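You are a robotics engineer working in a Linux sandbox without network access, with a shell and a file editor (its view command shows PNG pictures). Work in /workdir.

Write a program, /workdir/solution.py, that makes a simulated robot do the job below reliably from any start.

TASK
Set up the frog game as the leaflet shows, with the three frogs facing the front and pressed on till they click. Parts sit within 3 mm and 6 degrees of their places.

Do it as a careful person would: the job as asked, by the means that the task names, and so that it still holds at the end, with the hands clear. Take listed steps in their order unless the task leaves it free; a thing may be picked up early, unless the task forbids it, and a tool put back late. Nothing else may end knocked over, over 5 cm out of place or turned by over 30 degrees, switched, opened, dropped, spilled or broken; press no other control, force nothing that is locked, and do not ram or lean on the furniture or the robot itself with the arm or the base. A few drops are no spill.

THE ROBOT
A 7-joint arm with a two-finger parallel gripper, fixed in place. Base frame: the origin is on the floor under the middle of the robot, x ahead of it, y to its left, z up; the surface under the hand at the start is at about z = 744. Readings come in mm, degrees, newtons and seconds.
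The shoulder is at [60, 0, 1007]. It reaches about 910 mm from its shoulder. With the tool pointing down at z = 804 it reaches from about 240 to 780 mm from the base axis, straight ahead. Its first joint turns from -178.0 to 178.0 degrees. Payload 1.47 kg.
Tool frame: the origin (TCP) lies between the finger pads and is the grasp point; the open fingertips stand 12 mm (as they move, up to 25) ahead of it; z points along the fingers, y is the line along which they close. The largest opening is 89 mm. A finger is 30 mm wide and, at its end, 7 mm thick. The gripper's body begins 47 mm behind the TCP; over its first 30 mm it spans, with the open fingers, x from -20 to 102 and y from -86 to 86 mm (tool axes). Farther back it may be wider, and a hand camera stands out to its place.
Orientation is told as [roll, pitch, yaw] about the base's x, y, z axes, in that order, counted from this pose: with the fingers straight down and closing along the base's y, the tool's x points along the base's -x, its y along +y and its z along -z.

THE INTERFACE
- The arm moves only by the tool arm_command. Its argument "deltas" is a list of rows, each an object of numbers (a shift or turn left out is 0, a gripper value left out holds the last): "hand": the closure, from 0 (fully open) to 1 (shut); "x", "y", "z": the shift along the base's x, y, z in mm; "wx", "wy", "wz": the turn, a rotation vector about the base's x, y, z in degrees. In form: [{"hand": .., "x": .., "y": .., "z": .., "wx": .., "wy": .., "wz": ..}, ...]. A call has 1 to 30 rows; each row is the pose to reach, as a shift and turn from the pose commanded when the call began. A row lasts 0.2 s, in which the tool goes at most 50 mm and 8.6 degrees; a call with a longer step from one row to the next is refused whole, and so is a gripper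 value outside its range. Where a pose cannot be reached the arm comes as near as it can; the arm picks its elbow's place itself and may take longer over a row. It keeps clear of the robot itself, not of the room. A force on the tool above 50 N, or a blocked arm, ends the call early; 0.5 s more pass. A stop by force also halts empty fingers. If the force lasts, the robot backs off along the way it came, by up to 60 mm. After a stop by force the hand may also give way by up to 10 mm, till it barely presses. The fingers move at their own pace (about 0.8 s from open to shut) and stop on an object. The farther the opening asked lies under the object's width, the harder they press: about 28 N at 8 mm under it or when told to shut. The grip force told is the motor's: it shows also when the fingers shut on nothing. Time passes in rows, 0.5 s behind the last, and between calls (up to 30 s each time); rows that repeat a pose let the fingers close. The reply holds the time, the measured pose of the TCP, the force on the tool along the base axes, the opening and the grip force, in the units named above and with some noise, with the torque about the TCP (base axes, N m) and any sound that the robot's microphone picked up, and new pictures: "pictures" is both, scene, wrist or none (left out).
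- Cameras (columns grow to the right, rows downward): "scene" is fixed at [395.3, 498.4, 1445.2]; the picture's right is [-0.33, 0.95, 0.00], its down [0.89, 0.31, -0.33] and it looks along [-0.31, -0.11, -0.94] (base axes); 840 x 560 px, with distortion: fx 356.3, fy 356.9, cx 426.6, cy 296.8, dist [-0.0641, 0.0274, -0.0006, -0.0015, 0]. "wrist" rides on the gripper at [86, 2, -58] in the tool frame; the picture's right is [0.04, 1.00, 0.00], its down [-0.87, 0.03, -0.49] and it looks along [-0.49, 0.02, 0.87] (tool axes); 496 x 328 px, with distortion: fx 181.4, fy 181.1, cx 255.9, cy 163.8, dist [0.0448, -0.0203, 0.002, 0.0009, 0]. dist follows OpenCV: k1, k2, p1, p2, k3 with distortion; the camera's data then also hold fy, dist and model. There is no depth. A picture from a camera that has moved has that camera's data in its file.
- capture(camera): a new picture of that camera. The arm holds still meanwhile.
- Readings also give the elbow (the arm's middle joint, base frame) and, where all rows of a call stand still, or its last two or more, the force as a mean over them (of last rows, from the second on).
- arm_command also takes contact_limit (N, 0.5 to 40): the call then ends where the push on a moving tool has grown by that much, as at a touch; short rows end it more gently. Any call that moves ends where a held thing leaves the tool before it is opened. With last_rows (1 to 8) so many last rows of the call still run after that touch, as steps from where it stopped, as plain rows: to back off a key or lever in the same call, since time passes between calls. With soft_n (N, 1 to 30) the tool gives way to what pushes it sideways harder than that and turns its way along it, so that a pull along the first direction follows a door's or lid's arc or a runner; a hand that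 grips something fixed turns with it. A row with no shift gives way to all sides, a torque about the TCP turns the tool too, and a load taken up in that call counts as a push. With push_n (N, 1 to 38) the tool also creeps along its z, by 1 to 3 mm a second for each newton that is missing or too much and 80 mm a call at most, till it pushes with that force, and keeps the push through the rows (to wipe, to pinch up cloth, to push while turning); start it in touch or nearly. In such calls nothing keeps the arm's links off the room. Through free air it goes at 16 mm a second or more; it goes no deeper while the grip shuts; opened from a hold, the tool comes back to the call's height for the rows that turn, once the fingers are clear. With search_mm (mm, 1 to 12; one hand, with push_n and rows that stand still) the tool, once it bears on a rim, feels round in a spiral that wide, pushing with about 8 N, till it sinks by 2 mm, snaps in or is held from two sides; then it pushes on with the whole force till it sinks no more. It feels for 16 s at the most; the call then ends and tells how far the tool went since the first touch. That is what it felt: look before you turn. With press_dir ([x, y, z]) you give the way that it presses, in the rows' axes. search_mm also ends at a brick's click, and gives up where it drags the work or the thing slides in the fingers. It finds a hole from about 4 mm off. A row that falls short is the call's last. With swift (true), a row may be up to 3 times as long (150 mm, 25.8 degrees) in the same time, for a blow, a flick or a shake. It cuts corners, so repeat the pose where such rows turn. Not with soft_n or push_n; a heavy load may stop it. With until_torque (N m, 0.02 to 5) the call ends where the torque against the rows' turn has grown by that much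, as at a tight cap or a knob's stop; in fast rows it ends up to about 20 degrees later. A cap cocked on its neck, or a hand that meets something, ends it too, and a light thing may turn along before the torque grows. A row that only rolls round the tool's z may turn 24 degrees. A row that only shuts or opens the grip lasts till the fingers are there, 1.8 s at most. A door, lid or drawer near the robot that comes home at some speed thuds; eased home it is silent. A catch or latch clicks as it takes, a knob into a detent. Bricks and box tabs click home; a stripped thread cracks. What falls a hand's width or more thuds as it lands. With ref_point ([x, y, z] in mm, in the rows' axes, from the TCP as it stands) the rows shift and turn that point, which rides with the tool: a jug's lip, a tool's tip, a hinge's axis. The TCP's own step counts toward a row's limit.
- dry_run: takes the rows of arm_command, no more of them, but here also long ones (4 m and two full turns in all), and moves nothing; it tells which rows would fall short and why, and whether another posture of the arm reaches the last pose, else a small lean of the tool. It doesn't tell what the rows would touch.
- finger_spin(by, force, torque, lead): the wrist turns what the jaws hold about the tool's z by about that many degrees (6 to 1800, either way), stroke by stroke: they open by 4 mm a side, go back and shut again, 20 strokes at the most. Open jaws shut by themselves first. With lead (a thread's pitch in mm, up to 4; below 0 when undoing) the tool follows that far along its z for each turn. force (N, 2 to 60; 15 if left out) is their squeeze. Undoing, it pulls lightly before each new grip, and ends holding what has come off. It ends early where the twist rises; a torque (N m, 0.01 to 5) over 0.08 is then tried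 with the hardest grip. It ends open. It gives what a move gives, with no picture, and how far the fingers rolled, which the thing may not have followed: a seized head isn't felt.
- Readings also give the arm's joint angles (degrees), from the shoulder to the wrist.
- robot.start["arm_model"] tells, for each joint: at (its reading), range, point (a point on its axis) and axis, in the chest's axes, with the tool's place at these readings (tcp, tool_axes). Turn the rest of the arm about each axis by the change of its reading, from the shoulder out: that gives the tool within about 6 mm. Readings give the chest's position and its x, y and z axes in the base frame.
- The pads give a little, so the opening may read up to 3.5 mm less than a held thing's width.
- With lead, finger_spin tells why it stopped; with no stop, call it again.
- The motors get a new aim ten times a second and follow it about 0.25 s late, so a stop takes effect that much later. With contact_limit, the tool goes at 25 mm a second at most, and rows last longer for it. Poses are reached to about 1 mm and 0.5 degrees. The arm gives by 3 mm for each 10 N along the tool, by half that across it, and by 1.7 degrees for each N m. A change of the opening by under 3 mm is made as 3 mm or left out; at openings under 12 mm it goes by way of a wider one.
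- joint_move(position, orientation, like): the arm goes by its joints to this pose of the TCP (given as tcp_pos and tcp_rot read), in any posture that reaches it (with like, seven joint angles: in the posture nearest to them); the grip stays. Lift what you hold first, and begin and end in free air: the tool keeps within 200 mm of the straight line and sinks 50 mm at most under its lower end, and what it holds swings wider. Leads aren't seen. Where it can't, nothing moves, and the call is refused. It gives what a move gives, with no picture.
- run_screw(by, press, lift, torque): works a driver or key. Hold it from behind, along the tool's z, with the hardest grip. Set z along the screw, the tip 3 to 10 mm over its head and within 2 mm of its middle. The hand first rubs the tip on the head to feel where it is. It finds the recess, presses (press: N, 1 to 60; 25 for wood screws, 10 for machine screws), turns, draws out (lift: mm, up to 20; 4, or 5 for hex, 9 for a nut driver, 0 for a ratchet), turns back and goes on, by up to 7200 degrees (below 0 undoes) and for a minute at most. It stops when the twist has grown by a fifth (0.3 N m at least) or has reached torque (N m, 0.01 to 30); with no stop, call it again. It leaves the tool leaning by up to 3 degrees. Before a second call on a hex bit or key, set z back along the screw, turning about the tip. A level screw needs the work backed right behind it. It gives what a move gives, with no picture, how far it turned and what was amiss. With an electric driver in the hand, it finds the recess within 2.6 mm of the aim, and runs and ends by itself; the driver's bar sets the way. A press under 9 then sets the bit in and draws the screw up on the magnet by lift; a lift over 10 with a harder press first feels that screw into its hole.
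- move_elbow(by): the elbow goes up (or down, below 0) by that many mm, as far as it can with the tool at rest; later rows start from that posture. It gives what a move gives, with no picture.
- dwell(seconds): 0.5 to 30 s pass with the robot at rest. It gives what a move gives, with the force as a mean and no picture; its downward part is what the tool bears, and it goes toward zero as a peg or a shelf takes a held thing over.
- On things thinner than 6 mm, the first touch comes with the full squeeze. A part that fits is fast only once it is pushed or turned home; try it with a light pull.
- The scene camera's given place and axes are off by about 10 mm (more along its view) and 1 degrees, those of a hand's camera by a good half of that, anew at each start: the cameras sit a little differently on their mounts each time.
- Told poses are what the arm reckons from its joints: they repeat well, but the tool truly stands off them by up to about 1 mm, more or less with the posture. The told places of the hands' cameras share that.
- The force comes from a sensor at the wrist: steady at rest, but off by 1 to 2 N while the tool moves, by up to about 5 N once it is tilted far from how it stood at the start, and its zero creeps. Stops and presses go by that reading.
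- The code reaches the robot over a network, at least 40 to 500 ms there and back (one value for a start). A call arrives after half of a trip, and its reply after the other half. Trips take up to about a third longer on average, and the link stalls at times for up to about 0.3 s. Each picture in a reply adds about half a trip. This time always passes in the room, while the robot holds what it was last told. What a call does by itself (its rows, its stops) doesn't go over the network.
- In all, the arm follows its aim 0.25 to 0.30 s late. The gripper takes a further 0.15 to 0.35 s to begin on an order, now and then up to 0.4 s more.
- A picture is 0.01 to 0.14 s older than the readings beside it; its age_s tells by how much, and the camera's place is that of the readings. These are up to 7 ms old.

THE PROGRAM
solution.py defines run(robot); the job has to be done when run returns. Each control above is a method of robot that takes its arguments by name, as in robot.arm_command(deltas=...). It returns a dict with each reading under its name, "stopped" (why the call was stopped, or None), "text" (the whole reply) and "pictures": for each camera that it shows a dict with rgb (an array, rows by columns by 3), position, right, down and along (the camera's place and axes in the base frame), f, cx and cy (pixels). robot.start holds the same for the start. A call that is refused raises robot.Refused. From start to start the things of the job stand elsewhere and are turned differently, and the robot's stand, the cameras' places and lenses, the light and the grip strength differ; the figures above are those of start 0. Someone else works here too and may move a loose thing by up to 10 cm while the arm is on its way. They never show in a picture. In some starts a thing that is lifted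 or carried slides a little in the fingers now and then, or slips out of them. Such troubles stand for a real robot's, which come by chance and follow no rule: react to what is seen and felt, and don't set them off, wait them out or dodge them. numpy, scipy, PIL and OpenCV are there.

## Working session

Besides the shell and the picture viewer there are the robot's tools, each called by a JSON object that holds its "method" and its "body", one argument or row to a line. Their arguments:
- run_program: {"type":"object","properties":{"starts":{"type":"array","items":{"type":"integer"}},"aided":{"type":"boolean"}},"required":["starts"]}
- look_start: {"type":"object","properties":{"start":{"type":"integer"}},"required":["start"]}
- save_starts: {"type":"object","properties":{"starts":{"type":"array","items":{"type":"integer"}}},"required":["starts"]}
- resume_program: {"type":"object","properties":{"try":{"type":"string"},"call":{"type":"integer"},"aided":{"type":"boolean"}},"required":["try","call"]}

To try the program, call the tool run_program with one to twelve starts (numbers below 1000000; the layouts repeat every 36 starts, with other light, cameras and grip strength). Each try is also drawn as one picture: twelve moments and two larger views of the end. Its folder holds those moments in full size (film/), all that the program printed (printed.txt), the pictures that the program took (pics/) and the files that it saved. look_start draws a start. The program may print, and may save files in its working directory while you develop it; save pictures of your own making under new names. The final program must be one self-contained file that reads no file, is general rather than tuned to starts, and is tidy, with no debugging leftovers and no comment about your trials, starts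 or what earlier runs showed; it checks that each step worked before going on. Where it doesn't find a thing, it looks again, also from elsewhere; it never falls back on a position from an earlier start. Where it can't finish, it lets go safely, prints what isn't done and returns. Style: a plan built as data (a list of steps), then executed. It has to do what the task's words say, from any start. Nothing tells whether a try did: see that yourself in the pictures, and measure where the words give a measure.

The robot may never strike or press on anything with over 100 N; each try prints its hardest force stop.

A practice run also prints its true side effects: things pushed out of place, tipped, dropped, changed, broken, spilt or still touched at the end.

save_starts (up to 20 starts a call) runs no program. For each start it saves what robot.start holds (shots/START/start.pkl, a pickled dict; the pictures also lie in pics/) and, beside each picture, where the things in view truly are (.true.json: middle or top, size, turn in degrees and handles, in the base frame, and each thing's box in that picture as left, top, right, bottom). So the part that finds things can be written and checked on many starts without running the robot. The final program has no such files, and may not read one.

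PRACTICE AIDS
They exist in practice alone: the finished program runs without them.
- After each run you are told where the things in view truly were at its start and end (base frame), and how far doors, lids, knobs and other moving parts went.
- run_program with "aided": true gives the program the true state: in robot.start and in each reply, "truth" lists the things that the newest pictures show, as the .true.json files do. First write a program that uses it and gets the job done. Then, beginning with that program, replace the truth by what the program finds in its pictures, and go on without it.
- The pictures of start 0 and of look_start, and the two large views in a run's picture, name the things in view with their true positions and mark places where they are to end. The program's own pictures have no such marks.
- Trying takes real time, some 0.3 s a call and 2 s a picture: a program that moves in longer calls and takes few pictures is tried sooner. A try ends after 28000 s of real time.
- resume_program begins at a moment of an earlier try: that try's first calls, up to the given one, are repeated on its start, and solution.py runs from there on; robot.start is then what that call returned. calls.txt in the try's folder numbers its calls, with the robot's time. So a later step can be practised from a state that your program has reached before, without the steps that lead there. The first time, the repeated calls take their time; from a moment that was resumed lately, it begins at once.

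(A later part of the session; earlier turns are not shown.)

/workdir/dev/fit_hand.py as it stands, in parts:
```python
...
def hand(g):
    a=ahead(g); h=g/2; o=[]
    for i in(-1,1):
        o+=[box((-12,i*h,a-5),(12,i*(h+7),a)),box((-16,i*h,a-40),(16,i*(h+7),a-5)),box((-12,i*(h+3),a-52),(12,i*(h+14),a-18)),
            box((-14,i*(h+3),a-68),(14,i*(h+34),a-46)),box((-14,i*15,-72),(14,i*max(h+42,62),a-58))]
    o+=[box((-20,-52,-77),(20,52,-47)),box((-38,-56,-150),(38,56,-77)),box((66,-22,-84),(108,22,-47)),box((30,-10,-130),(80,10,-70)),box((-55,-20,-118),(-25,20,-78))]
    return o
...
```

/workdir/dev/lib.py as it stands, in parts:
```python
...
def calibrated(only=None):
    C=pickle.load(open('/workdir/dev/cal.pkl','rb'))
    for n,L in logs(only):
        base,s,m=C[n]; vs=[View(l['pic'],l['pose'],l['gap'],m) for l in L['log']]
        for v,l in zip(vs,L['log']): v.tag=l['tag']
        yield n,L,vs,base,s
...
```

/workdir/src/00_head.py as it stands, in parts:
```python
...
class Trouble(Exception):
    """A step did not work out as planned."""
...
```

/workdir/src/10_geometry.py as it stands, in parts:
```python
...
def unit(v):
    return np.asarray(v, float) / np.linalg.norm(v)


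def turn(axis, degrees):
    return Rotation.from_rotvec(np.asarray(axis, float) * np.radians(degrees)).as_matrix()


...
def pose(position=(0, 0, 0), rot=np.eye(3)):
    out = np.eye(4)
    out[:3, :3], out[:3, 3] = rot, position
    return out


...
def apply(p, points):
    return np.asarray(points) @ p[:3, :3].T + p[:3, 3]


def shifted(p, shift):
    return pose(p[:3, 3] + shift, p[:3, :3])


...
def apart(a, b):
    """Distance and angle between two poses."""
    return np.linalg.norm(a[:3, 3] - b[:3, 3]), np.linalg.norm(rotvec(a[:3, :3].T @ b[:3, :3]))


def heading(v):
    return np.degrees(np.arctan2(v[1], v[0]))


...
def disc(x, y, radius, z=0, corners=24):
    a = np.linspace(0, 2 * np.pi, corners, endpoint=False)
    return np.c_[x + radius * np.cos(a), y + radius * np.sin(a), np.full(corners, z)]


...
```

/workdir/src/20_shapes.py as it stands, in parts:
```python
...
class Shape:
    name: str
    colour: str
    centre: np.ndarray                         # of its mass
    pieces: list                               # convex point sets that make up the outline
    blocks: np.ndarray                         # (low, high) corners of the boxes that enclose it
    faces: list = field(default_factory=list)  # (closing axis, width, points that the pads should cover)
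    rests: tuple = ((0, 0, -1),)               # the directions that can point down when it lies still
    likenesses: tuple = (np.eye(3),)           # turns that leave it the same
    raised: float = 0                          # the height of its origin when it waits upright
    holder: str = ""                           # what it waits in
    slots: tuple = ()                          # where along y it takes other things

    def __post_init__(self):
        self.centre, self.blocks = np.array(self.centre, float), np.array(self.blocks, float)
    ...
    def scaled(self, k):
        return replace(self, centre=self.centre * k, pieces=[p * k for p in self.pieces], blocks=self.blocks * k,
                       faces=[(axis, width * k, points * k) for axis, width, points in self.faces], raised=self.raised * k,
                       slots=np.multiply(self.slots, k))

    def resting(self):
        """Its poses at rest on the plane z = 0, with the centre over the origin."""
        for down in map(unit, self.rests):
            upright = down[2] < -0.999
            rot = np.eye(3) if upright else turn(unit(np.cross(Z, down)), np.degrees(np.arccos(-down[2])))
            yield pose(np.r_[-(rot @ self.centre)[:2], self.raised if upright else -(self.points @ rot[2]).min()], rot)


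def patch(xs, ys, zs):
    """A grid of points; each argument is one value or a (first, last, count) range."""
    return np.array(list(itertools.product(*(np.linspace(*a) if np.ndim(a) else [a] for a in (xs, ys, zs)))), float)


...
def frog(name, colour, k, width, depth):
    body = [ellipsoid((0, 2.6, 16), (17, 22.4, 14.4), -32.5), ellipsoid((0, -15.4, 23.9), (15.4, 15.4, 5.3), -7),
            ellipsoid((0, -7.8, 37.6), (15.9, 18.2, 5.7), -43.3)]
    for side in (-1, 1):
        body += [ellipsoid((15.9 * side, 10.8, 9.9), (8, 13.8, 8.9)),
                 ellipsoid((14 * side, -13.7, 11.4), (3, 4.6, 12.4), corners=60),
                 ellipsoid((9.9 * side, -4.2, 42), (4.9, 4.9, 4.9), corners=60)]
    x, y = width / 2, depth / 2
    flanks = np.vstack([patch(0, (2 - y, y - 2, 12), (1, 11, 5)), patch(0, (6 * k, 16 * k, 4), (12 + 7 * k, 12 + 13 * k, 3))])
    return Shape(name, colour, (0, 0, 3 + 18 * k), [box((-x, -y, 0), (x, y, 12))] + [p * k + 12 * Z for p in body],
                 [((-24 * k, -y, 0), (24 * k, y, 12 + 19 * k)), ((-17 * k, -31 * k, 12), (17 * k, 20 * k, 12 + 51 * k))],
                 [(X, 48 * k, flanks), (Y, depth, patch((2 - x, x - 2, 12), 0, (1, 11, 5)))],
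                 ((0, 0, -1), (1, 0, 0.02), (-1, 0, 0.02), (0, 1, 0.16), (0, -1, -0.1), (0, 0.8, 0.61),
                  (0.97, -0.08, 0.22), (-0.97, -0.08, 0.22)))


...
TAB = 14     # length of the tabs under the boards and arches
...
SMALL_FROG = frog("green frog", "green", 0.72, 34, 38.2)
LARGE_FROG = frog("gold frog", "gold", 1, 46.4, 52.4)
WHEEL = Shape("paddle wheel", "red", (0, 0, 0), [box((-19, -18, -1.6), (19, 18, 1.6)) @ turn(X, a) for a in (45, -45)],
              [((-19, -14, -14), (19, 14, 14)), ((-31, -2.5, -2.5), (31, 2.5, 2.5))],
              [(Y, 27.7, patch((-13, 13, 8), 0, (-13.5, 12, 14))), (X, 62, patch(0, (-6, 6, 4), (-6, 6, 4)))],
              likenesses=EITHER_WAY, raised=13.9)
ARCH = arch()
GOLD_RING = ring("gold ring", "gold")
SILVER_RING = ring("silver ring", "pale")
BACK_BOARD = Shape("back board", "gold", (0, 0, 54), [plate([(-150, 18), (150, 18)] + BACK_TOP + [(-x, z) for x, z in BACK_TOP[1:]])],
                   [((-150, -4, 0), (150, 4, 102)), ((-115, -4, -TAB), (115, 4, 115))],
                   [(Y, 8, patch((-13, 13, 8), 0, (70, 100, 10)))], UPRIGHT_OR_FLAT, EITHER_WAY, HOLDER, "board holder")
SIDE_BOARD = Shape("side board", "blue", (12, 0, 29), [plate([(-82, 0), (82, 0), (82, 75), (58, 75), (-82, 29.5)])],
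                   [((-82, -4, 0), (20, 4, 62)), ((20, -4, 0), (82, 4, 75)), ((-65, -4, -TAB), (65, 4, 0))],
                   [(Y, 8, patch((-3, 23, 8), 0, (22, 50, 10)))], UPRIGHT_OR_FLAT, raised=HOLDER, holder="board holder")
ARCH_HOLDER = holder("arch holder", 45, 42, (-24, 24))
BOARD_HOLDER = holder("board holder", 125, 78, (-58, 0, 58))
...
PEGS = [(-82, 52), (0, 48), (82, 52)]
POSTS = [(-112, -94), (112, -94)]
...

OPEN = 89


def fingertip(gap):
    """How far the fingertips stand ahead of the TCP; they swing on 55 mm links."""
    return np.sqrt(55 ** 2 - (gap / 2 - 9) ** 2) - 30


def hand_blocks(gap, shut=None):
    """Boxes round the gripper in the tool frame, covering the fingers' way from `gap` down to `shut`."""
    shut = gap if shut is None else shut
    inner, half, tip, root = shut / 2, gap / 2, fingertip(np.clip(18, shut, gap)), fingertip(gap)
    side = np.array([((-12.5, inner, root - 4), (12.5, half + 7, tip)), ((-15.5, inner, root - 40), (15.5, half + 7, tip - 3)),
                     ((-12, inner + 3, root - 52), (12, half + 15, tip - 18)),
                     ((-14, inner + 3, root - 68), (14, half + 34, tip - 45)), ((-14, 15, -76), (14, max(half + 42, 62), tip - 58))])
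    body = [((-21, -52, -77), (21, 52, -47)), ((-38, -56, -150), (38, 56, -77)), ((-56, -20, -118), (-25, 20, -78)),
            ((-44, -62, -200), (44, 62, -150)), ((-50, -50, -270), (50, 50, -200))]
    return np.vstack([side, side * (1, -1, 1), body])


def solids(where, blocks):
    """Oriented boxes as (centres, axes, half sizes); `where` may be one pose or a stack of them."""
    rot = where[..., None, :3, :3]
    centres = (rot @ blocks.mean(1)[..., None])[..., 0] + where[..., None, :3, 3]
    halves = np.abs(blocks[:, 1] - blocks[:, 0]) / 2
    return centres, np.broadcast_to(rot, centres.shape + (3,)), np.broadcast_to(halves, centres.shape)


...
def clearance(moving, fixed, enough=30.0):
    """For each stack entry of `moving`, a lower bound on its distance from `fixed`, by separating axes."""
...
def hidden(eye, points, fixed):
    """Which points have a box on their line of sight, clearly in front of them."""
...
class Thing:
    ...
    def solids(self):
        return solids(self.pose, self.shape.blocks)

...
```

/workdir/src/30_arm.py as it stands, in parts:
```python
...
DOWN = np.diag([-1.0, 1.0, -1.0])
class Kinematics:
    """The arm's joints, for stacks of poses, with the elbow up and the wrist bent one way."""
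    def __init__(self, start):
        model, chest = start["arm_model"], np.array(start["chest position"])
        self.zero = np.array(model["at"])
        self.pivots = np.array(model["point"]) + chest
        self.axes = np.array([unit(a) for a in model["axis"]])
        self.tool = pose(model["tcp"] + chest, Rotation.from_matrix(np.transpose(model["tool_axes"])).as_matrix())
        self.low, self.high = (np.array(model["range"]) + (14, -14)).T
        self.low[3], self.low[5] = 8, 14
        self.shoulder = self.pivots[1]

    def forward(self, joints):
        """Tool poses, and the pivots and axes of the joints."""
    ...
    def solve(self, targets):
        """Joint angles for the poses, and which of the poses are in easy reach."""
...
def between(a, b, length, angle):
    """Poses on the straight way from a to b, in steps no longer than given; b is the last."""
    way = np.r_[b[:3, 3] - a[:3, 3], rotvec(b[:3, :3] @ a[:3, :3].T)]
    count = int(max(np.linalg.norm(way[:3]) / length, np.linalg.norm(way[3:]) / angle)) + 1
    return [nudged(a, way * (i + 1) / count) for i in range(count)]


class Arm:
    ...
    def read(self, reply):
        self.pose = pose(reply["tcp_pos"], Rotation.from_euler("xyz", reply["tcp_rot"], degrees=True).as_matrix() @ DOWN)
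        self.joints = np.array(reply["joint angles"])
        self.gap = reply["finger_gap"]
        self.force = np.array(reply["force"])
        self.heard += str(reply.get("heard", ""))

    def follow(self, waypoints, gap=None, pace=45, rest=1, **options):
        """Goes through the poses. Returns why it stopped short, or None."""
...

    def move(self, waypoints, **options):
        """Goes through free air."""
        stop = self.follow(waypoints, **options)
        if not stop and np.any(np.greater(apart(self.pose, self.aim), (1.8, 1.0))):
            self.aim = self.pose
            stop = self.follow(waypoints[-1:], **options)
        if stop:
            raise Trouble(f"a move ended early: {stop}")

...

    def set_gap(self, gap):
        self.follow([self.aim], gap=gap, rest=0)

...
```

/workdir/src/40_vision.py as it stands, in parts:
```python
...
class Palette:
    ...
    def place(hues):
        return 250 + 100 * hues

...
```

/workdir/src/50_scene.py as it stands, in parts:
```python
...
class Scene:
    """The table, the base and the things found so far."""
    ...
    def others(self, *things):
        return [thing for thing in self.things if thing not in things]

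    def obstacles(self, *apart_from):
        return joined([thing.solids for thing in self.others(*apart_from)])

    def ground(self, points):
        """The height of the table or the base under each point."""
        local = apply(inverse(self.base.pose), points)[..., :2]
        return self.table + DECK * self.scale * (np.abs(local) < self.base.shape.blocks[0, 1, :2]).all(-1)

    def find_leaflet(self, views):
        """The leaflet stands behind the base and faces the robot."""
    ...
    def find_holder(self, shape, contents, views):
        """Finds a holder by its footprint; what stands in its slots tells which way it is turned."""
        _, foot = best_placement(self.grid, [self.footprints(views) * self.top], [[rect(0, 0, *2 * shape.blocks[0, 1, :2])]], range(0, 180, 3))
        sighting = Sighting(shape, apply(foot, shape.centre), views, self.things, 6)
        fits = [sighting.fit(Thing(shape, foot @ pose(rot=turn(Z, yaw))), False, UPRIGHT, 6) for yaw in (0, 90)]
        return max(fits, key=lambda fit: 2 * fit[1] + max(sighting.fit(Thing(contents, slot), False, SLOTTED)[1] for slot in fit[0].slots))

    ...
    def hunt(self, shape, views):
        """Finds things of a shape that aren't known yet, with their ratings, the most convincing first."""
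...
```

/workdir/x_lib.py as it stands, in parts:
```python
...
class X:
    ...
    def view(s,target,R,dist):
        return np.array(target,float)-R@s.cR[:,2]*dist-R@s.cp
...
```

View /workdir/v/a.png

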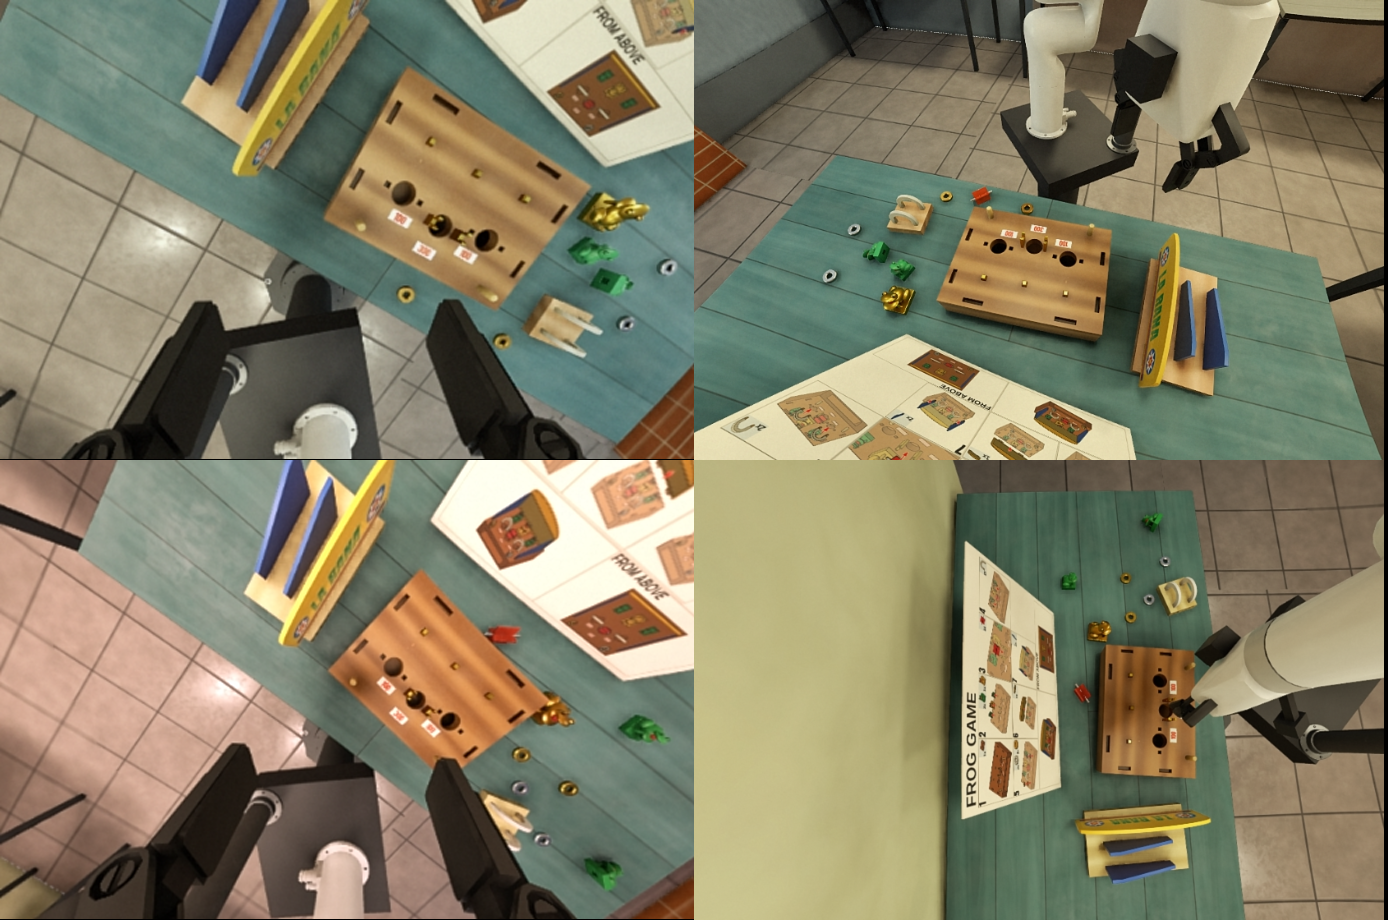

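```bash
cd /workdir && python3 - <<'E'
s=open('src/20_shapes.py').read()
a=s.index("    body = [((-21"); b=s.index("def solids(")
s=s[:a]+'''    return np.vstack([side, side * (1, -1, 1), HAND])


'''+s[b:]
s=s.replace('''OPEN = 89
''','''OPEN = 89
HAND = [((-22, -53, -77), (22, 53, -46)), ((-40, -58, -150), (40, 58, -75)), ((-58, -22, -120), (-25, 22, -76)),
        ((-47, -65, -200), (47, 65, -150)), ((-60, -60, -300), (60, 60, -200)),
        ((60, -25, -87), (115, 25, -43)), ((30, -13, -133), (83, 13, -70))]
''')
open('src/20_shapes.py','w').write(s)

s=open('src/30_arm.py').read()
s=s.replace("self.low[3], self.low[5] = 8, 14","self.low[3], self.high[3], self.low[5] = 8, 178, 14")
a=s.index("    def move("); b=s.index("    def set_gap")
s=s[:a]+'''    def move(self, waypoints, within=(1.8, 1.0), **options):
        """Goes through free air, and corrects what error is left."""
        stop = self.follow(waypoints, **options)
        for _ in range(3):
            if stop or np.all(np.less(apart(self.pose, self.aim), within)):
                break
            self.aim = self.pose
            stop = self.follow(waypoints[-1:], **options)
        if stop:
            raise Trouble(f"a move ended early: {stop}")

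'''+s[b:]
open('src/30_arm.py','w').write(s)
E
cat > src/60_planner.py <<'E'
# ---------------------------------------------------------------- ways, viewpoints and grips

@dataclass(eq=False)
class Grip:
    pose: np.ndarray  # of the tool, in the part's frame
    width: float
    gap: float        # the opening with which the fingers come and go
    cost: float


def grips(shape, floors):
    """The best grip from each direction that keeps the fingertips over some floors, given as (up, height of the origin)."""
    found = []
    for (axis, width, face), angle in itertools.product(shape.faces, range(-180, 180, 15)):
        along = turn(axis, angle) @ -Z
        across = np.cross(axis, along)
        if any(along @ up > -0.3 or abs(axis @ up) > 0.3 for up, _ in floors):
            continue
        tips = face.mean(0) + patch((-16, 16, 17), (-16, 30, 47), 0)[:, :2] @ [across, along]

        def beside(points, half_width, behind, ahead):
            offsets = points - tips[:, None]
            return (np.abs(offsets @ across) < half_width) & (offsets @ along > behind) & (offsets @ along < ahead)

        covered = beside(face, 13.5, -35, -0.5)
        cover = covered.mean(1) - 0.003 * np.abs((tips - face.mean(0)) @ across) - 0.001 * np.abs((tips - face.mean(0)) @ along - 12)
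        cover[beside(shape.points[np.abs(shape.points @ axis) > width / 2 + 0.3], 18, -100, 2).any(1)] = 0
        cover[beside(shape.points, 30, -200, -62).any(1)] = 0
        for up, height in floors:
            corner = max(12.5 * abs(across @ up), 15.5 * abs(across @ up) + 3 * along @ up) + (width / 2 + 12) * abs(axis @ up)
            cover[tips @ up + height - corner < 2.5] = 0
        if cover.max() > 0.2:
            tcp = tips[cover.argmax()] - along * fingertip(width - 2)
            found += [Grip(pose(tcp, np.transpose([side * across, side * axis, along])), width, width + spare, 2 * (1 - cover.max()) + 6 / spare)
                      for side in (1, -1) for spare in (16, 7)]
    return found


@dataclass
class Transfer:
    """One pick and place."""
    source: np.ndarray
    grip: Grip
    destination: np.ndarray
    final: bool
    cost: float


class Planner:
    def __init__(self, start):
        self.kinematics = Kinematics(start)
        self.floor = ROUGH_TABLE + 150
        self.scene = None

    def room(self, tools, joints, blocks, apart_from=(), held=None):
        """For each tool pose, how far the hand, the forearm and a held part stay from the things and from the floor."""
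        pivots = self.kinematics.forward(joints)[1]
        forearm = pivots[:, 5:6] + (pivots[:, 3:4] - pivots[:, 5:6]) * np.array([[0], [0.25], [0.5]])
        parts = [solids(tools, blocks), (forearm, np.broadcast_to(np.eye(3), forearm.shape + (3,)), np.full(forearm.shape, 55.0))]
        parts += [solids(tools @ held.pose, held.shape.blocks)] if held else []
        moving = tuple(np.concatenate(column, axis=1) for column in zip(*parts))
        lowest = (moving[0][..., 2] - (np.abs(moving[1][..., 2, :]) * moving[2]).sum(-1)).min(1)
        return clearance(moving, self.scene.obstacles(*apart_from)) if self.scene else np.full(len(tools), 30), lowest - self.floor

    def check(self, tools, blocks, held=None):
        """Joint angles and the least clearance for each tool pose; far below zero where it is out of reach."""
        tools = np.array(tools)
        joints, reached = self.kinematics.solve(tools)
        return joints, np.where(reached, np.minimum(*self.room(tools, joints, blocks, held=held)), -99)

    def route(self, start, end, blocks, held):
        """The legs of a clear way: straight out, across by the joints, and straight in."""
        ends, exits = [], []
        for tool in (start, end):
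            inward = unit((self.kinematics.shoulder - tool[:3, 3]) * (1, 1, 0))
            needed = min(self.check([tool], blocks, held)[1][0] - 0.5, 8)
            exits.append([])
            for up, back in itertools.product((0, 40, 90, 150, 220), (0 * Z, 90 * inward, -70 * inward, -60 * tool[:3, 2])):
                way = between(tool, shifted(tool, up * Z + back), 25, 90)
                joints, room = self.check(way, blocks, held)
                if room.min() > needed and room[-1] > 18:
                    exits[-1].append((apart(tool, way[-1])[0], way[-1], joints[-1]))
        for (_, first, a), (_, last, b) in sorted(itertools.product(*exits), key=lambda pair: pair[0][0] + pair[1][0]):
            joints = np.linspace(a, b, int(np.abs((b - a) / (1.5, 1.5, 3, 2, 5, 4, 7)).max()) + 2)
            tools = self.kinematics.forward(joints)[0]
            if np.min(self.room(tools, joints, blocks, held=held)) > 16:
                return [[first], [*tools[2:-2:2], last], [end]]
        raise Trouble("there is no clear way")

    def camera_pose(self, eye, azimuth, roll, tilt):
        """The tool pose that puts the hand camera at a point; without roll the camera is on the far side of the hand."""
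        rot = turn(Z, azimuth + 180 + roll) @ turn(Y, tilt) @ DOWN
        return pose(eye - rot @ CAMERA, rot)

    def vantage(self, point, radius, joints_now, earlier, blocks, held=None, apart_from=()):
        """A nearby tool pose with a clear view of a place, from another side than the earlier views."""
        azimuth, tools, distances = heading(point - self.kinematics.shoulder), [], []
        for roll, tilt, farther in itertools.product(range(-150, 151, 30), (-15, 5, 25, 45, 60), (0, 60, 130)):
            tool = self.camera_pose(point, azimuth, roll, tilt)
            tools.append(shifted(tool, tool[:3, :3] @ GAZE * -(150 + 0.6 * radius + farther)))
            distances.append(farther)
        joints, room = self.check(tools, blocks, held)
        costs = np.where(room > 22, np.abs(joints - joints_now).max(1) / 120 + np.array(distances) / 80 + awkwardness(joints), np.inf)
        spread = disc(*point[:2], 0.8 * radius, point[2], 8)
        for i in np.flatnonzero(np.isfinite(costs)):
            eye = apply(tools[i], CAMERA)
            costs[i] += 4 * hidden(eye, spread, self.scene.obstacles(*apart_from)).mean() if self.scene else 0
            costs[i] -= 4 * min([np.linalg.norm(unit(eye - point) - unit(view.eye - point)) for view in earlier] + [0.75])
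        if np.isinf(costs.min()):
            raise Trouble("there is no place to look from")
        return tools[costs.argmin()]

    def costs(self, thing, places, choices):
        """What each grip costs with the thing in each place: infinite where the hand can't come, go and lift."""
        out = np.full((len(places), len(choices)), np.inf)
        for column, grip in enumerate(choices):
            tools = np.array(places) @ grip.pose
            ways = np.array([[shifted(tool, shift) for shift in (0, -22 * tool[:3, 2], -45 * tool[:3, 2], 20 * Z, 45 * Z)] for tool in tools])
            joints, reached = self.kinematics.solve(ways.reshape(-1, 4, 4))
            fine = reached.reshape(-1, 5).all(1)
            if fine.any():
                joints = joints.reshape(-1, 5, 7)[fine]
                room, height = (column.reshape(-1, 5).min(1) for column in self.room(
                    ways[fine].reshape(-1, 4, 4), joints.reshape(-1, 7), hand_blocks(grip.gap, grip.width - 2), [thing]))
                lean = np.degrees(np.arccos(np.clip(-tools[fine, 2, 2], -1, 1)))
                cost = (lean / 50) ** 2 + 2 / np.maximum(room, 0.5) + awkwardness(joints[:, 0])
                out[fine, column] = np.where((room > 1) & (height > 1), cost, np.inf)
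        return out

    def free_spots(self, thing, count):
        """Places on the table with room around them, in easy reach and not far from the thing."""
        scene = self.scene
        points = scene.grid[::5, ::5][scene.inset[::5, ::5] > 45 + thing.shape.radius]
        reach = np.linalg.norm((points - self.kinematics.shoulder)[:, :2], axis=1)
        probes = solids(np.array([pose(point) for point in points]), np.array([[(0, 0, 0), (0, 0, 10.0)]]))
        worth = clearance(probes, scene.obstacles(thing), 80 + thing.shape.radius)
        worth = np.where(worth > thing.shape.radius + 20, worth, -np.inf)
        worth -= np.maximum(np.abs(reach - 520) - 110, 0) + 0.08 * np.linalg.norm(points - thing.centre, axis=1)
        while count and np.isfinite(worth.max()):
            spot, count = points[worth.argmax()], count - 1
            worth[np.linalg.norm(points - spot, axis=1) < 110] = -np.inf
            yield spot

    def transfer(self, thing, goal):
        """The first move of the cheapest way to the goal, if need be by way of setting the thing down and regripping."""
        shape = thing.shape
        lying = (thing.pose[2, :3], thing.pose[2, 3] - self.scene.ground(thing.centre))
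        upright = (Z, shape.raised)
        sources, goals = ([where @ pose(rot=rot) for rot in shape.likenesses] for where in (thing.pose, goal))
        choices, stops, best = grips(shape, [lying, upright]), [], Transfer(None, None, None, False, np.inf)
        for regripping in (False, True):
            if regripping:
                choices += grips(shape, [lying]) + grips(shape, [upright]) if lying[0][2] < 0.98 else []
                stances = [pose(Z * shape.raised)] + [pose(Z * lying[1], thing.pose[:3, :3])] * int(lying[0][2] < 0.98)
                stops = [pose(spot, turn(Z, yaw)) @ stance for spot in self.free_spots(thing, 3) for stance in stances for yaw in range(0, 360, 30)]
            if not choices:
                continue
            first, onward = np.split(self.costs(thing, sources + goals + stops, choices), [len(sources)])
            handling = np.array([grip.cost for grip in choices]) + 1
            to_go = np.r_[np.zeros(len(goals)), np.full(len(stops), np.inf)]
            for _ in range(3):
                by_grip = handling + (onward + to_go[:, None]).min(0)
                to_go[len(goals):] = (onward + by_grip).min(1)[len(goals):]
            source, grip = np.unravel_index((first + by_grip).argmin(), first.shape)
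            end = (onward[:, grip] + to_go).argmin()
            best = Transfer(sources[source], choices[grip], (goals + stops)[end], end < len(goals), first[source, grip] + by_grip[grip])
            if best.cost < 6:
                break
        return best


def awkwardness(joints):
    """A cost for a stretched arm, a straight wrist and joints near their ends."""
    return (np.maximum(45 - joints[:, 3], 0) / 25) ** 2 + (np.maximum(30 - joints[:, 5], 0) / 20) ** 2 + ((joints[:, [4, 6]] / 170) ** 4).sum(1)


E
sed -i 's/^OPEN = 89$/ROUGH_TABLE = 744                            # its height, until it is measured\nCAMERA = np.array([88.0, 0, -58])            # about where the hand camera sits on the tool\nGAZE = np.array([-0.42, 0, 0.907])           # a line of sight that passes over the fingers\nOPEN = 89/' src/20_shapes.py
cat > src/80_plan.py <<'E'
# ---------------------------------------------------------------- the plan

@dataclass(eq=False)
class Step:
    stage: int           # its number on the leaflet; within a stage the order is free
    title: str
    shape: Shape
    place: np.ndarray    # on the base
    travel: float        # how far the part slides down into its place
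    clicks: bool = False


PLAN = [
    Step(2, "gold frog in the middle", LARGE_FROG, pose((*PEGS[1], 0)), 10, clicks=True),
    Step(2, "green frog on the left", SMALL_FROG, pose((*PEGS[0], 0)), 10, clicks=True),
    Step(2, "green frog on the right", SMALL_FROG, pose((*PEGS[2], 0)), 10, clicks=True),
    Step(3, "paddle wheel in its cradle", WHEEL, pose((0, -40, 26.5)), 12),
    Step(4, "arch on the left", ARCH, pose((-75, -25, 0)), TAB),
    Step(4, "arch on the right", ARCH, pose((75, -25, 0)), TAB),
    Step(5, "lower gold ring on the left post", GOLD_RING, pose((*POSTS[0], 0)), 36),
    Step(5, "upper gold ring on the left post", GOLD_RING, pose((*POSTS[0], 10)), 26),
    Step(5, "lower silver ring on the right post", SILVER_RING, pose((*POSTS[1], 0)), 36),
    Step(5, "upper silver ring on the right post", SILVER_RING, pose((*POSTS[1], 10)), 26),
    Step(6, "back board", BACK_BOARD, pose((0, 102, 0)), TAB),
    Step(7, "side board on the left", SIDE_BOARD, pose((-146, 10, 0), turn(Z, 90)), TAB),
    Step(7, "side board on the right", SIDE_BOARD, pose((146, 10, 0), turn(Z, 90)), TAB),
]


E
cat > dev/t_plan.py <<'E'
from dev.lib import *
import os
if not os.path.exists('dev/scenes.pkl'):
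    out={}
    for n,L,vs,base,s in calibrated():
        sc=Scene(base,s,vs); sc.things.append(sc.find_leaflet(vs))
        for H,C in ((BOARD_HOLDER,SIDE_BOARD),(ARCH_HOLDER,ARCH)): sc.things.append(sc.find_holder(H.scaled(s),C.scaled(s),vs)[0])
        for st in PLAN[::-1][:3]+PLAN[:-3]: sc.things.append(sc.hunt(st.shape.scaled(s),vs)[0][0])
        out[n]=(sc,{k:v for k,v in L['start'].items() if k!='pictures'})
    pickle.dump(out,open('dev/scenes.pkl','wb'))
for n,(sc,start) in pickle.load(open('dev/scenes.pkl','rb')).items():
    if sys.argv[1:] and str(n) not in sys.argv: continue
    P=Planner(start); P.scene=sc; P.floor=sc.table; done=[]; t0=time.time(); print(n,end=' ')
    for st in PLAN:
        goal=sc.base.pose@pose(st.place[:3,3]*sc.scale,st.place[:3,:3]); print(''.join(w[0] for w in st.shape.name.split()),end=':')
        for k in range(4):
            th,tr=min([(t,P.transfer(t,goal)) for t in sc.things if t.shape.name==st.shape.name and t not in done],key=lambda p:p[1].cost)
            if np.isinf(tr.cost): print('**FAIL',end=''); th.pose=goal; break
            ln=lambda T:round(np.degrees(np.arccos(min(1,-(T@tr.grip.pose)[2,2]))))
            print('%.1f'%tr.cost+('(%d>%d)'%(ln(tr.source),ln(tr.destination)) if ln(tr.source)+ln(tr.destination)>4 else '')+('n' if tr.grip.gap-tr.grip.width<10 else ''),end='' if tr.final else '+'); th.pose=tr.destination
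            if tr.final: break
        done.append(th); print(end=' ')
    print('%.0fs'%(time.time()-t0))
E
python3 -m dev.t_plan
```

```text
108 gf:**FAIL gf:4.6n gf:**FAIL pw:2.2 a:1.6 a:1.6 gr:2.8 gr:3.1 sr:2.7 sr:5.4(30>30)n bb:**FAIL sb:2.4(15>15) sb:2.3(15>15) 19s
109 gf:4.4(15>15) gf:5.3+3.0 gf:**FAIL pw:2.5 a:1.7 a:1.6 gr:2.7 gr:3.0 sr:2.7 sr:2.7 bb:**FAIL sb:2.4 sb:2.5(15>15) 19s
110 gf:**FAIL gf:3.2 gf:**FAIL pw:5.7(30>30)n a:1.6 a:1.6 gr:2.7 gr:2.8 sr:2.7 sr:2.8 bb:**FAIL sb:2.1 sb:2.7(15>15) 15s
111 gf:**FAIL gf:**FAIL gf:**FAIL pw:3.4n a:1.6 a:1.6 gr:2.7 gr:3.1 sr:2.7 sr:6.0(30>30) bb:**FAIL sb:2.3(15>15) sb:2.9(15>15) 23s
113 gf:**FAIL gf:**FAIL gf:**FAIL pw:2.5 a:1.7 a:1.7 gr:2.7 gr:4.2n sr:3.2 sr:5.4(45>45) bb:**FAIL sb:2.3(15>15) sb:2.4(15>15) 16s
114 gf:**FAIL gf:6.2(15>15)+3.2 gf:**FAIL pw:2.6 a:1.7 a:1.6 gr:2.7 gr:**FAIL sr:2.7 sr:2.7 bb:**FAIL sb:2.4(15>15) sb:2.8(15>15) 22s
116 gf:**FAIL gf:**FAIL gf:**FAIL pw:3.0 a:1.6 a:1.6 gr:2.6 gr:**FAIL sr:3.3(15>15) sr:4.1(30>30) bb:**FAIL sb:2.3(15>15) sb:2.9(15>15) 20s
120 gf:**FAIL gf:**FAIL gf:**FAIL pw:2.1 a:1.6 a:1.6 gr:2.6 gr:3.0 sr:3.3(15>15) sr:3.8(15>15) bb:1.7 sb:2.6(15>15) sb:2.6(15>15) 19s
122 gf:**FAIL gf:3.7(15>15) gf:4.4(30>30) pw:3.7(15>15) a:1.6 a:1.6 gr:2.8 gr:**FAIL sr:2.7 sr:2.9 bb:**FAIL sb:2.1 sb:5.0(30>30)+2.4(15>15) 15s
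126 gf:**FAIL gf:**FAIL gf:6.9+4.3(30>30) pw:2.2 a:1.6 a:1.6 gr:2.7 gr:2.7 sr:3.5(15>15) sr:**FAIL bb:**FAIL sb:2.0 sb:2.4(15>15) 15s
129 gf:**FAIL gf:4.1n gf:**FAIL pw:2.3 a:1.6 a:1.6 gr:2.6 gr:2.7 sr:2.6 sr:2.6 bb:**FAIL sb:2.2 sb:2.3(15>15) 17s
130 gf:**FAIL gf:4.8(30>30) gf:4.8n pw:3.4(15>15)n a:1.6 a:1.6 gr:2.7 gr:5.5(30>30)n sr:2.7 sr:2.8 bb:**FAIL sb:2.3(15>15) sb:2.8(15>15) 13s
135 gf:**FAIL gf:3.9n gf:**FAIL pw:**FAIL a:1.6 a:1.6 gr:2.7 gr:2.7 sr:2.6 sr:3.7(15>15) bb:**FAIL sb:2.1 sb:2.3(15>15) 19s
138 gf:**FAIL gf:**FAIL gf:**FAIL pw:2.7 a:1.6 a:1.6 gr:3.0 gr:3.3(15>15) sr:2.7 sr:4.0(15>15) bb:**FAIL sb:2.3(15>15) sb:2.9(30>30) 14s
142 gf:**FAIL gf:**FAIL gf:**FAIL pw:2.7n a:1.6 a:1.6 gr:2.6 gr:2.9 sr:2.7 sr:3.5 bb:**FAIL sb:2.3(15>15) sb:2.3(15>15) 25s
```

```bash
cd /workdir && cat > dev/t_v.py <<'E'
from dev.lib import *
S=pickle.load(open('dev/scenes.pkl','rb'))
for n,name,k in ((110,'gold frog',0),(110,'back board',10),(135,'paddle wheel',3)):
    sc,start=S[n]; P=Planner(start); P.scene=sc; P.floor=sc.table; st=PLAN[k]
    goal=sc.base.pose@pose(st.place[:3,3]*sc.scale,st.place[:3,:3]); t=[t for t in sc.things if t.shape.name==name][0]
    G=grips(t.shape,[(t.pose[2,:3],t.pose[2,3]-sc.table),(Z,t.shape.raised)]); print(n,name,len(G),t.pose[2]-[0,0,0,sc.table])
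    for g in G:
        if g.pose[2,2]>-.99 or g.gap-g.width>10: continue
        for T in (t.pose,goal):
            tool=(T@g.pose)[None]; j,ok=P.kinematics.solve(tool); b=hand_blocks(g.gap,g.width-2)
            print(g.pose[:3,1],round(g.cost,2),j[0].round(),ok,[(o.shape.name,int(np.argmin(c)),round(min(c),1)) for o in sc.others(t) for c in [[clearance(solids(tool,x[None]),o.solids)[0] for x in b]] if min(c)<8],P.room(tool,j,b)[1])
E
python3 -m dev.t_v
```

```text
110 gold frog 36 [ 0.    0.    1.   -0.01]
[1. 0. 0.] 1.95 [83. 71.  0. 40. -0. 69. 27.] [False] [('board holder', 6, np.float64(-12.6))] [3.05]
[1. 0. 0.] 1.95 [ 61.  19.   0. 117.   0.  44.  21.] [ True] [('base', 0, np.float64(3.1))] [68.27]
[-1. -0. -0.] 1.95 [  83.   71.    0.   40.   -0.   69. -153.] [False] [('board holder', 1, np.float64(-12.6)), ('side board', 15, np.float64(3.9))] [3.05]
[-1. -0. -0.] 1.95 [  61.   19.    0.  117.    0.   44. -159.] [ True] [('base', 0, np.float64(3.1))] [68.27]
110 back board 0 [-0.   -1.   -0.    3.72]
135 paddle wheel 72 [ 0.   -0.    1.   14.22]
[0. 1. 0.] 1.15 [ 27.  61.   0.  57.  -0.  62. 110.] [ True] [('back board', 0, np.float64(-4.2))] [3.44]
[0. 1. 0.] 1.15 [ 58.  19.   0. 113.  -0.  48. -63.] [ True] [('base', 1, np.float64(5.4))] [85.43]
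[-0. -1. -0.] 1.15 [ 27.  61.   0.  57.  -0.  62. -70.] [ True] [('back board', 5, np.float64(-4.2))] [3.44]
[-0. -1. -0.] 1.15 [ 58.  19.   0. 113.  -0.  48. 117.] [ True] [('base', 1, np.float64(5.4))] [85.43]
[1. 0. 0.] 0.86 [  27.   61.    0.   57.   -0.   62. -160.] [ True] [('back board', 0, np.float64(-4.5))] [3.2]
[1. 0. 0.] 0.86 [ 58.  19.   0. 113.  -0.  47.  27.] [ True] [('base', 0, np.float64(3.0))] [85.18]
[-1. -0. -0.] 0.86 [27. 61.  0. 57. -0. 62. 20.] [ True] [('back board', 5, np.float64(-4.5))] [3.2]
[-1. -0. -0.] 0.86 [  58.   19.    0.  113.   -0.   47. -153.] [ True] [('base', 0, np.float64(3.0))] [85.18]
```

```bash
cd /workdir && python3 - <<'E'
s=open('src/20_shapes.py').read()
s=s.replace('''@dataclass(eq=False)
class Shape:''','''@dataclass
class Face:
    """Two opposite sides of a part that the fingers can close on."""
    axis: np.ndarray
    width: float
    points: np.ndarray  # what the pads should cover
    cost: float = 0


@dataclass(eq=False)
class Shape:''')
s=s.replace("faces: list = field(default_factory=list)  # (closing axis, width, points that the pads should cover)","faces: list = field(default_factory=list)")
s=s.replace("faces=[(axis, width * k, points * k) for axis, width, points in self.faces], raised=self.raised * k,\n                       slots","faces=[replace(face, width=face.width * k, points=face.points * k) for face in self.faces],\n                       raised=self.raised * k, slots")
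import re
s=re.sub(r"(?<=[\[ ])\((X|Y), (48 \* k|depth|8|31|27\.7|62), ",r"Face(\1, \2, ",s)
s=s.replace("(-6, 6, 4), (-6, 6, 4)))","(-6, 6, 4), (-6, 6, 4)), 2.5)")
open('src/20_shapes.py','w').write(s)
s=open('src/60_planner.py').read()
s=s.replace("for (axis, width, face), angle in itertools.product(shape.faces, range(-180, 180, 15)):\n","for face, angle in itertools.product(shape.faces, range(-180, 180, 15)):\n        axis, width, middle = face.axis, face.width, face.points.mean(0)\n")
s=s.replace("face.mean(0)","middle").replace("beside(face, ","beside(face.points, ").replace("2 * (1 - cover.max()) + 6 / spare","face.cost + 2 * (1 - cover.max()) + 6 / spare")
open('src/60_planner.py','w').write(s)
E
grep -c Face src/20_shapes.py; sed -i 's/for st in PLAN\[::-1\]\[:3\]+PLAN\[:-3\]/for st in sorted(PLAN,key=lambda s:-s.shape.radius)/' dev/t_plan.py; rm dev/scenes.pkl; python3 -m dev.t_plan
```

```text
7
108 gf:**FAIL gf:4.4n gf:**FAIL pw:2.8n a:1.6 a:1.6 gr:2.8 gr:3.1 sr:2.7 sr:5.4(30>30)n bb:1.6 sb:2.4(15>15) sb:5.0(30>30)+2.3(15>15) 17s
109 gf:4.4(15>15) gf:5.3+3.0 gf:**FAIL pw:3.2n a:1.7 a:1.6 gr:2.7 gr:3.0 sr:2.7 sr:2.7 bb:1.7 sb:2.7(15>15) sb:2.5(15>15) 18s
110 gf:3.9(15>15) gf:3.0 gf:**FAIL pw:5.7(30>30)n a:1.6 a:1.6 gr:2.7 gr:2.7 sr:2.7 sr:2.8 bb:1.6 sb:2.7(15>15) sb:2.7(15>15) 14s
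111 gf:3.6(15>15) gf:**FAIL gf:**FAIL pw:3.4n a:1.6 a:1.6 gr:2.7 gr:3.1 sr:2.7 sr:2.9 bb:1.7 sb:2.5(15>15) sb:2.3(15>15) 17s
113 gf:**FAIL gf:3.9(15>15) gf:**FAIL pw:5.0 a:1.7 a:1.7 gr:2.7 gr:4.2n sr:3.2 sr:5.4(45>45) bb:1.7 sb:2.5(15>15) sb:2.4(15>15) 16s
114 gf:3.2 gf:6.2(15>15)+3.2 gf:**FAIL pw:4.1n a:1.7 a:1.6 gr:2.7 gr:4.2(30>30) sr:2.7 sr:2.7 bb:1.7 sb:2.6(15>15) sb:2.4(15>15) 17s
116 gf:3.8(15>15) gf:**FAIL gf:**FAIL pw:5.5 a:1.6 a:1.6 gr:2.6 gr:2.6 sr:3.3(15>15) sr:4.1(30>30) bb:1.7 sb:2.4(15>15) sb:2.3(15>15) 16s
120 gf:**FAIL gf:**FAIL gf:**FAIL pw:4.6 a:1.6 a:1.6 gr:2.6 gr:3.0 sr:3.3(15>15) sr:3.8(15>15) bb:1.7 sb:2.6(15>15) sb:2.6(15>15) 18s
122 gf:4.0 gf:3.7(15>15) gf:4.4(30>30) pw:5.1(30>30)n a:1.6 a:1.6 gr:2.7 gr:2.8 sr:2.7 sr:2.9 bb:1.6 sb:2.5(15>15) sb:5.0(30>30)+2.4(15>15) 10s
126 gf:4.2(15>15) gf:**FAIL gf:6.9+4.3(30>30) pw:3.1n a:1.6 a:1.6 gr:2.7 gr:2.7 sr:2.8 sr:3.3(15>15) bb:1.6 sb:2.4(15>15) sb:2.4(15>15) 11s
129 gf:**FAIL gf:4.1n gf:**FAIL pw:2.7n a:1.6 a:1.6 gr:2.6 gr:2.8 sr:2.6 sr:2.6 bb:1.6 sb:2.4(15>15) sb:2.3(15>15) 16s
130 gf:8.2(30>30)n+3.2 gf:4.8(30>30) gf:4.8n pw:3.4(15>15)n a:1.6 a:1.6 gr:2.7 gr:5.5(30>30)n sr:2.7 sr:2.8 bb:1.7 sb:2.5(15>15) sb:2.3(15>15) 11s
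135 gf:**FAIL gf:3.9n gf:**FAIL pw:2.6n a:1.6 a:1.6 gr:2.7 gr:2.7 sr:2.6 sr:3.7(15>15) bb:1.6 sb:2.4(15>15) sb:2.3(15>15) 15s
138 gf:4.2 gf:4.0 gf:4.2 pw:3.0n a:1.6 a:1.6 gr:3.0 gr:3.3(15>15) sr:2.7 sr:2.7 bb:1.6 sb:2.6(15>15) sb:2.9(30>30) 10s
142 gf:**FAIL gf:**FAIL gf:**FAIL pw:2.7n a:1.6 a:1.6 gr:2.6 gr:2.9 sr:2.7 sr:3.5 bb:1.7 sb:2.5(15>15) sb:2.3(15>15) 20s
```

```bash
cd /workdir && sed -i 's/if cover.max() > 0.2:/if cover.max() > 0.02:/' src/60_planner.py && cat > dev/t_v.py <<'E'
from dev.lib import *
for S in (SMALL_FROG,LARGE_FROG):
  S=S.scaled(.95)
  for r in list(S.resting())[:7]:
    G=grips(S,[(r[2,:3],r[2,3]),(Z,0)])[::4]; print(S.name,r[2,:3],[('xy'[int(abs(g.pose[1,1]))],round(np.degrees(np.arccos(-g.pose[2,2]))),round(1-(g.cost-6/16)/2,2).item(),(g.pose[:3,3]+g.pose[:3,2]*fingertip(g.width-2)).round().astype(int).tolist()) for g in G][:7])
E
python3 -m dev.t_v
```

```text
green frog [0. 0. 1.] [('x', 60, 0.3, [0, -3, 15]), ('x', 45, 0.29, [0, -3, 12]), ('x', 30, 0.34, [0, 0, 9]), ('x', 15, 0.45, [0, 1, 6]), ('x', 0, 0.66, [0, -3, 3]), ('x', 15, 0.46, [0, 2, 6]), ('x', 30, 0.34, [0, 3, 9])]
green frog [-1.    0.   -0.02] []
green frog [ 1.    0.   -0.02] []
green frog [-0.   -0.99 -0.16] [('x', 30, 0.27, [0, 2, 11]), ('x', 45, 0.21, [0, 3, 12]), ('x', 60, 0.19, [0, 5, 15])]
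green frog [-0.   1.   0.1] [('x', 60, 0.3, [0, -3, 15]), ('x', 45, 0.29, [0, -3, 12]), ('x', 30, 0.34, [0, 0, 9]), ('x', 15, 0.45, [0, 1, 6])]
green frog [-0.   -0.8  -0.61] [('x', 60, 0.11, [0, -3, 15])]
green frog [-0.97  0.08 -0.22] []
gold frog [0. 0. 1.] [('x', 60, 0.26, [0, 0, 14]), ('x', 45, 0.27, [0, 5, 12]), ('x', 30, 0.29, [0, 7, 9]), ('x', 15, 0.36, [0, 1, 6]), ('x', 0, 0.45, [0, 2, 3]), ('x', 15, 0.34, [0, 6, 6]), ('x', 30, 0.28, [0, 13, 9])]
gold frog [-1.    0.   -0.02] [('y', 60, 0.05, [-11, 0, 14])]
gold frog [ 1.    0.   -0.02] [('y', 60, 0.05, [11, 0, 14])]
gold frog [-0.   -0.99 -0.16] [('x', 30, 0.27, [0, 6, 9]), ('x', 45, 0.23, [0, 10, 12]), ('x', 60, 0.19, [0, 13, 16])]
gold frog [-0.   1.   0.1] [('x', 60, 0.26, [0, 0, 14]), ('x', 45, 0.27, [0, 5, 12]), ('x', 30, 0.29, [0, 7, 9]), ('x', 15, 0.36, [0, 1, 6])]
gold frog [-0.   -0.8  -0.61] [('x', 60, 0.17, [0, 10, 15])]
gold frog [-0.97  0.08 -0.22] [('y', 60, 0.05, [-11, 0, 14])]
```

```bash
cd /workdir && python3 - <<'E'
s=open('src/20_shapes.py').read()
s=s.replace("    points: np.ndarray  # what the pads should cover\n","    patches: list  # sets of points, midway between the sides; the pads should cover some of each\n")
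s=s.replace("points=face.points * k)","patches=[p * k for p in face.patches])")
a=s.index("    flanks = "); b=s.index("    return Shape(name, colour, (0, 0, 3 + 18")
s=s[:a]+'''    flanks = Face(X, 48 * k, [patch(0, (-14, 16, 12), (1, 11, 5)), patch(0, (8 * k, 14 * k, 4), (12 + 7 * k, 12 + 13 * k, 4))])
    jut = np.degrees((30.4 * k - y) / (9 + 25 * k))
    lip_and_heel = Face(turn(X, jut) @ Y, depth + 1, [p @ turn(X, -jut) + 7.5 * Z for p in (
        patch((-9, 9, 10), 0, (-3, 4, 5)), patch((-3, 3, 4), 0, (1.5 + 25 * k, 7.5 + 25 * k, 4)))], 3)
'''+s[b:]
s=s.replace("[Face(X, 48 * k, flanks), Face(Y, depth, patch((2 - x, x - 2, 12), 0, (1, 11, 5)))]","[flanks, lip_and_heel]")
import re
s=re.sub(r"(Face\([XY], [\d.]+, )(patch\((?:\([^()]*\)|[^()])*\))",r"\1[\2]",s)
s=s.replace("patch((-3, 23, 8), 0, (22, 50, 10))","patch((-6, 20, 8), 0, (26, 52, 10))")
open('src/20_shapes.py','w').write(s)
s=open('src/60_planner.py').read()
s=s.replace("face.points.mean(0)","np.vstack(face.patches).mean(0)")
s=s.replace("""        along = turn(axis, angle) @ -Z
        across = np.cross(axis, along)
""","""        across = turn(axis, angle) @ unit(np.cross(Z, axis))
        along = np.cross(across, axis)
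""")
s=s.replace("""        covered = beside(face.points, 13.5, -35, -0.5)
        cover = covered.mean(1) - 0.003""","""        cover = np.prod([beside(points, 13.5, -35, -0.5).mean(1) for points in face.patches], axis=0) ** (1 / len(face.patches))
        cover -= 0.003""").replace("@ across) - 0.001 *","@ across) + 0.001 *")
s=s.replace("np.abs(shape.points @ axis) > width / 2 + 0.3","np.abs((shape.points - middle) @ axis) > width / 2 + 0.8").replace("cover.max() > 0.02","cover.max() > 0.25")
s=s.replace("cost = (lean / 50) ** 2 + 2 /","cost = (lean / 50) ** 2 + 0.5 * (lean > 5) + 2 /").replace("for spare in (16, 7)","for spare in (14, 7)")
s=s.replace("""            handling = np.array([grip.cost for grip in choices]) + 1
""","""            onward[:len(goals)] += [10 * (1 + grip.pose[2, 2]) + 100 * abs(grip.pose[2, 1]) for grip in choices]
            handling = np.array([grip.cost for grip in choices]) + 1
""")
open('src/60_planner.py','w').write(s)
E
sed -i 's/(g.cost-6\/16)/(g.cost%3-6\/14)/' dev/t_v.py; python3 -m dev.t_v | grep "'y'" ; python3 -m dev.t_plan
```

```text
108 gf:Traceback (most recent call last):
  File "<frozen runpy>", line 203, in _run_module_as_main
  File "<frozen runpy>", line 88, in _run_code
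  File "/workdir/dev/t_plan.py", line 17, in <module>
    th,tr=min([(t,P.transfer(t,goal)) for t in sc.things if t.shape.name==st.shape.name and t not in done],key=lambda p:p[1].cost)
                  ~~~~~~~~~~^^^^^^^^
  File "/workdir/src/60_planner.py", line 151, in transfer
    choices, stops, best = grips(shape, [lying, upright]), [], Transfer(None, None, None, False, np.inf)
                           ~~~~~^^^^^^^^^^^^^^^^^^^^^^^^^
  File "/workdir/src/60_planner.py", line 15, in grips
    axis, width, middle = face.axis, face.width, np.vstack(face.patches).mean(0)
                                                           ^^^^^^^^^^^^
AttributeError: 'Face' object has no attribute 'patches'
```

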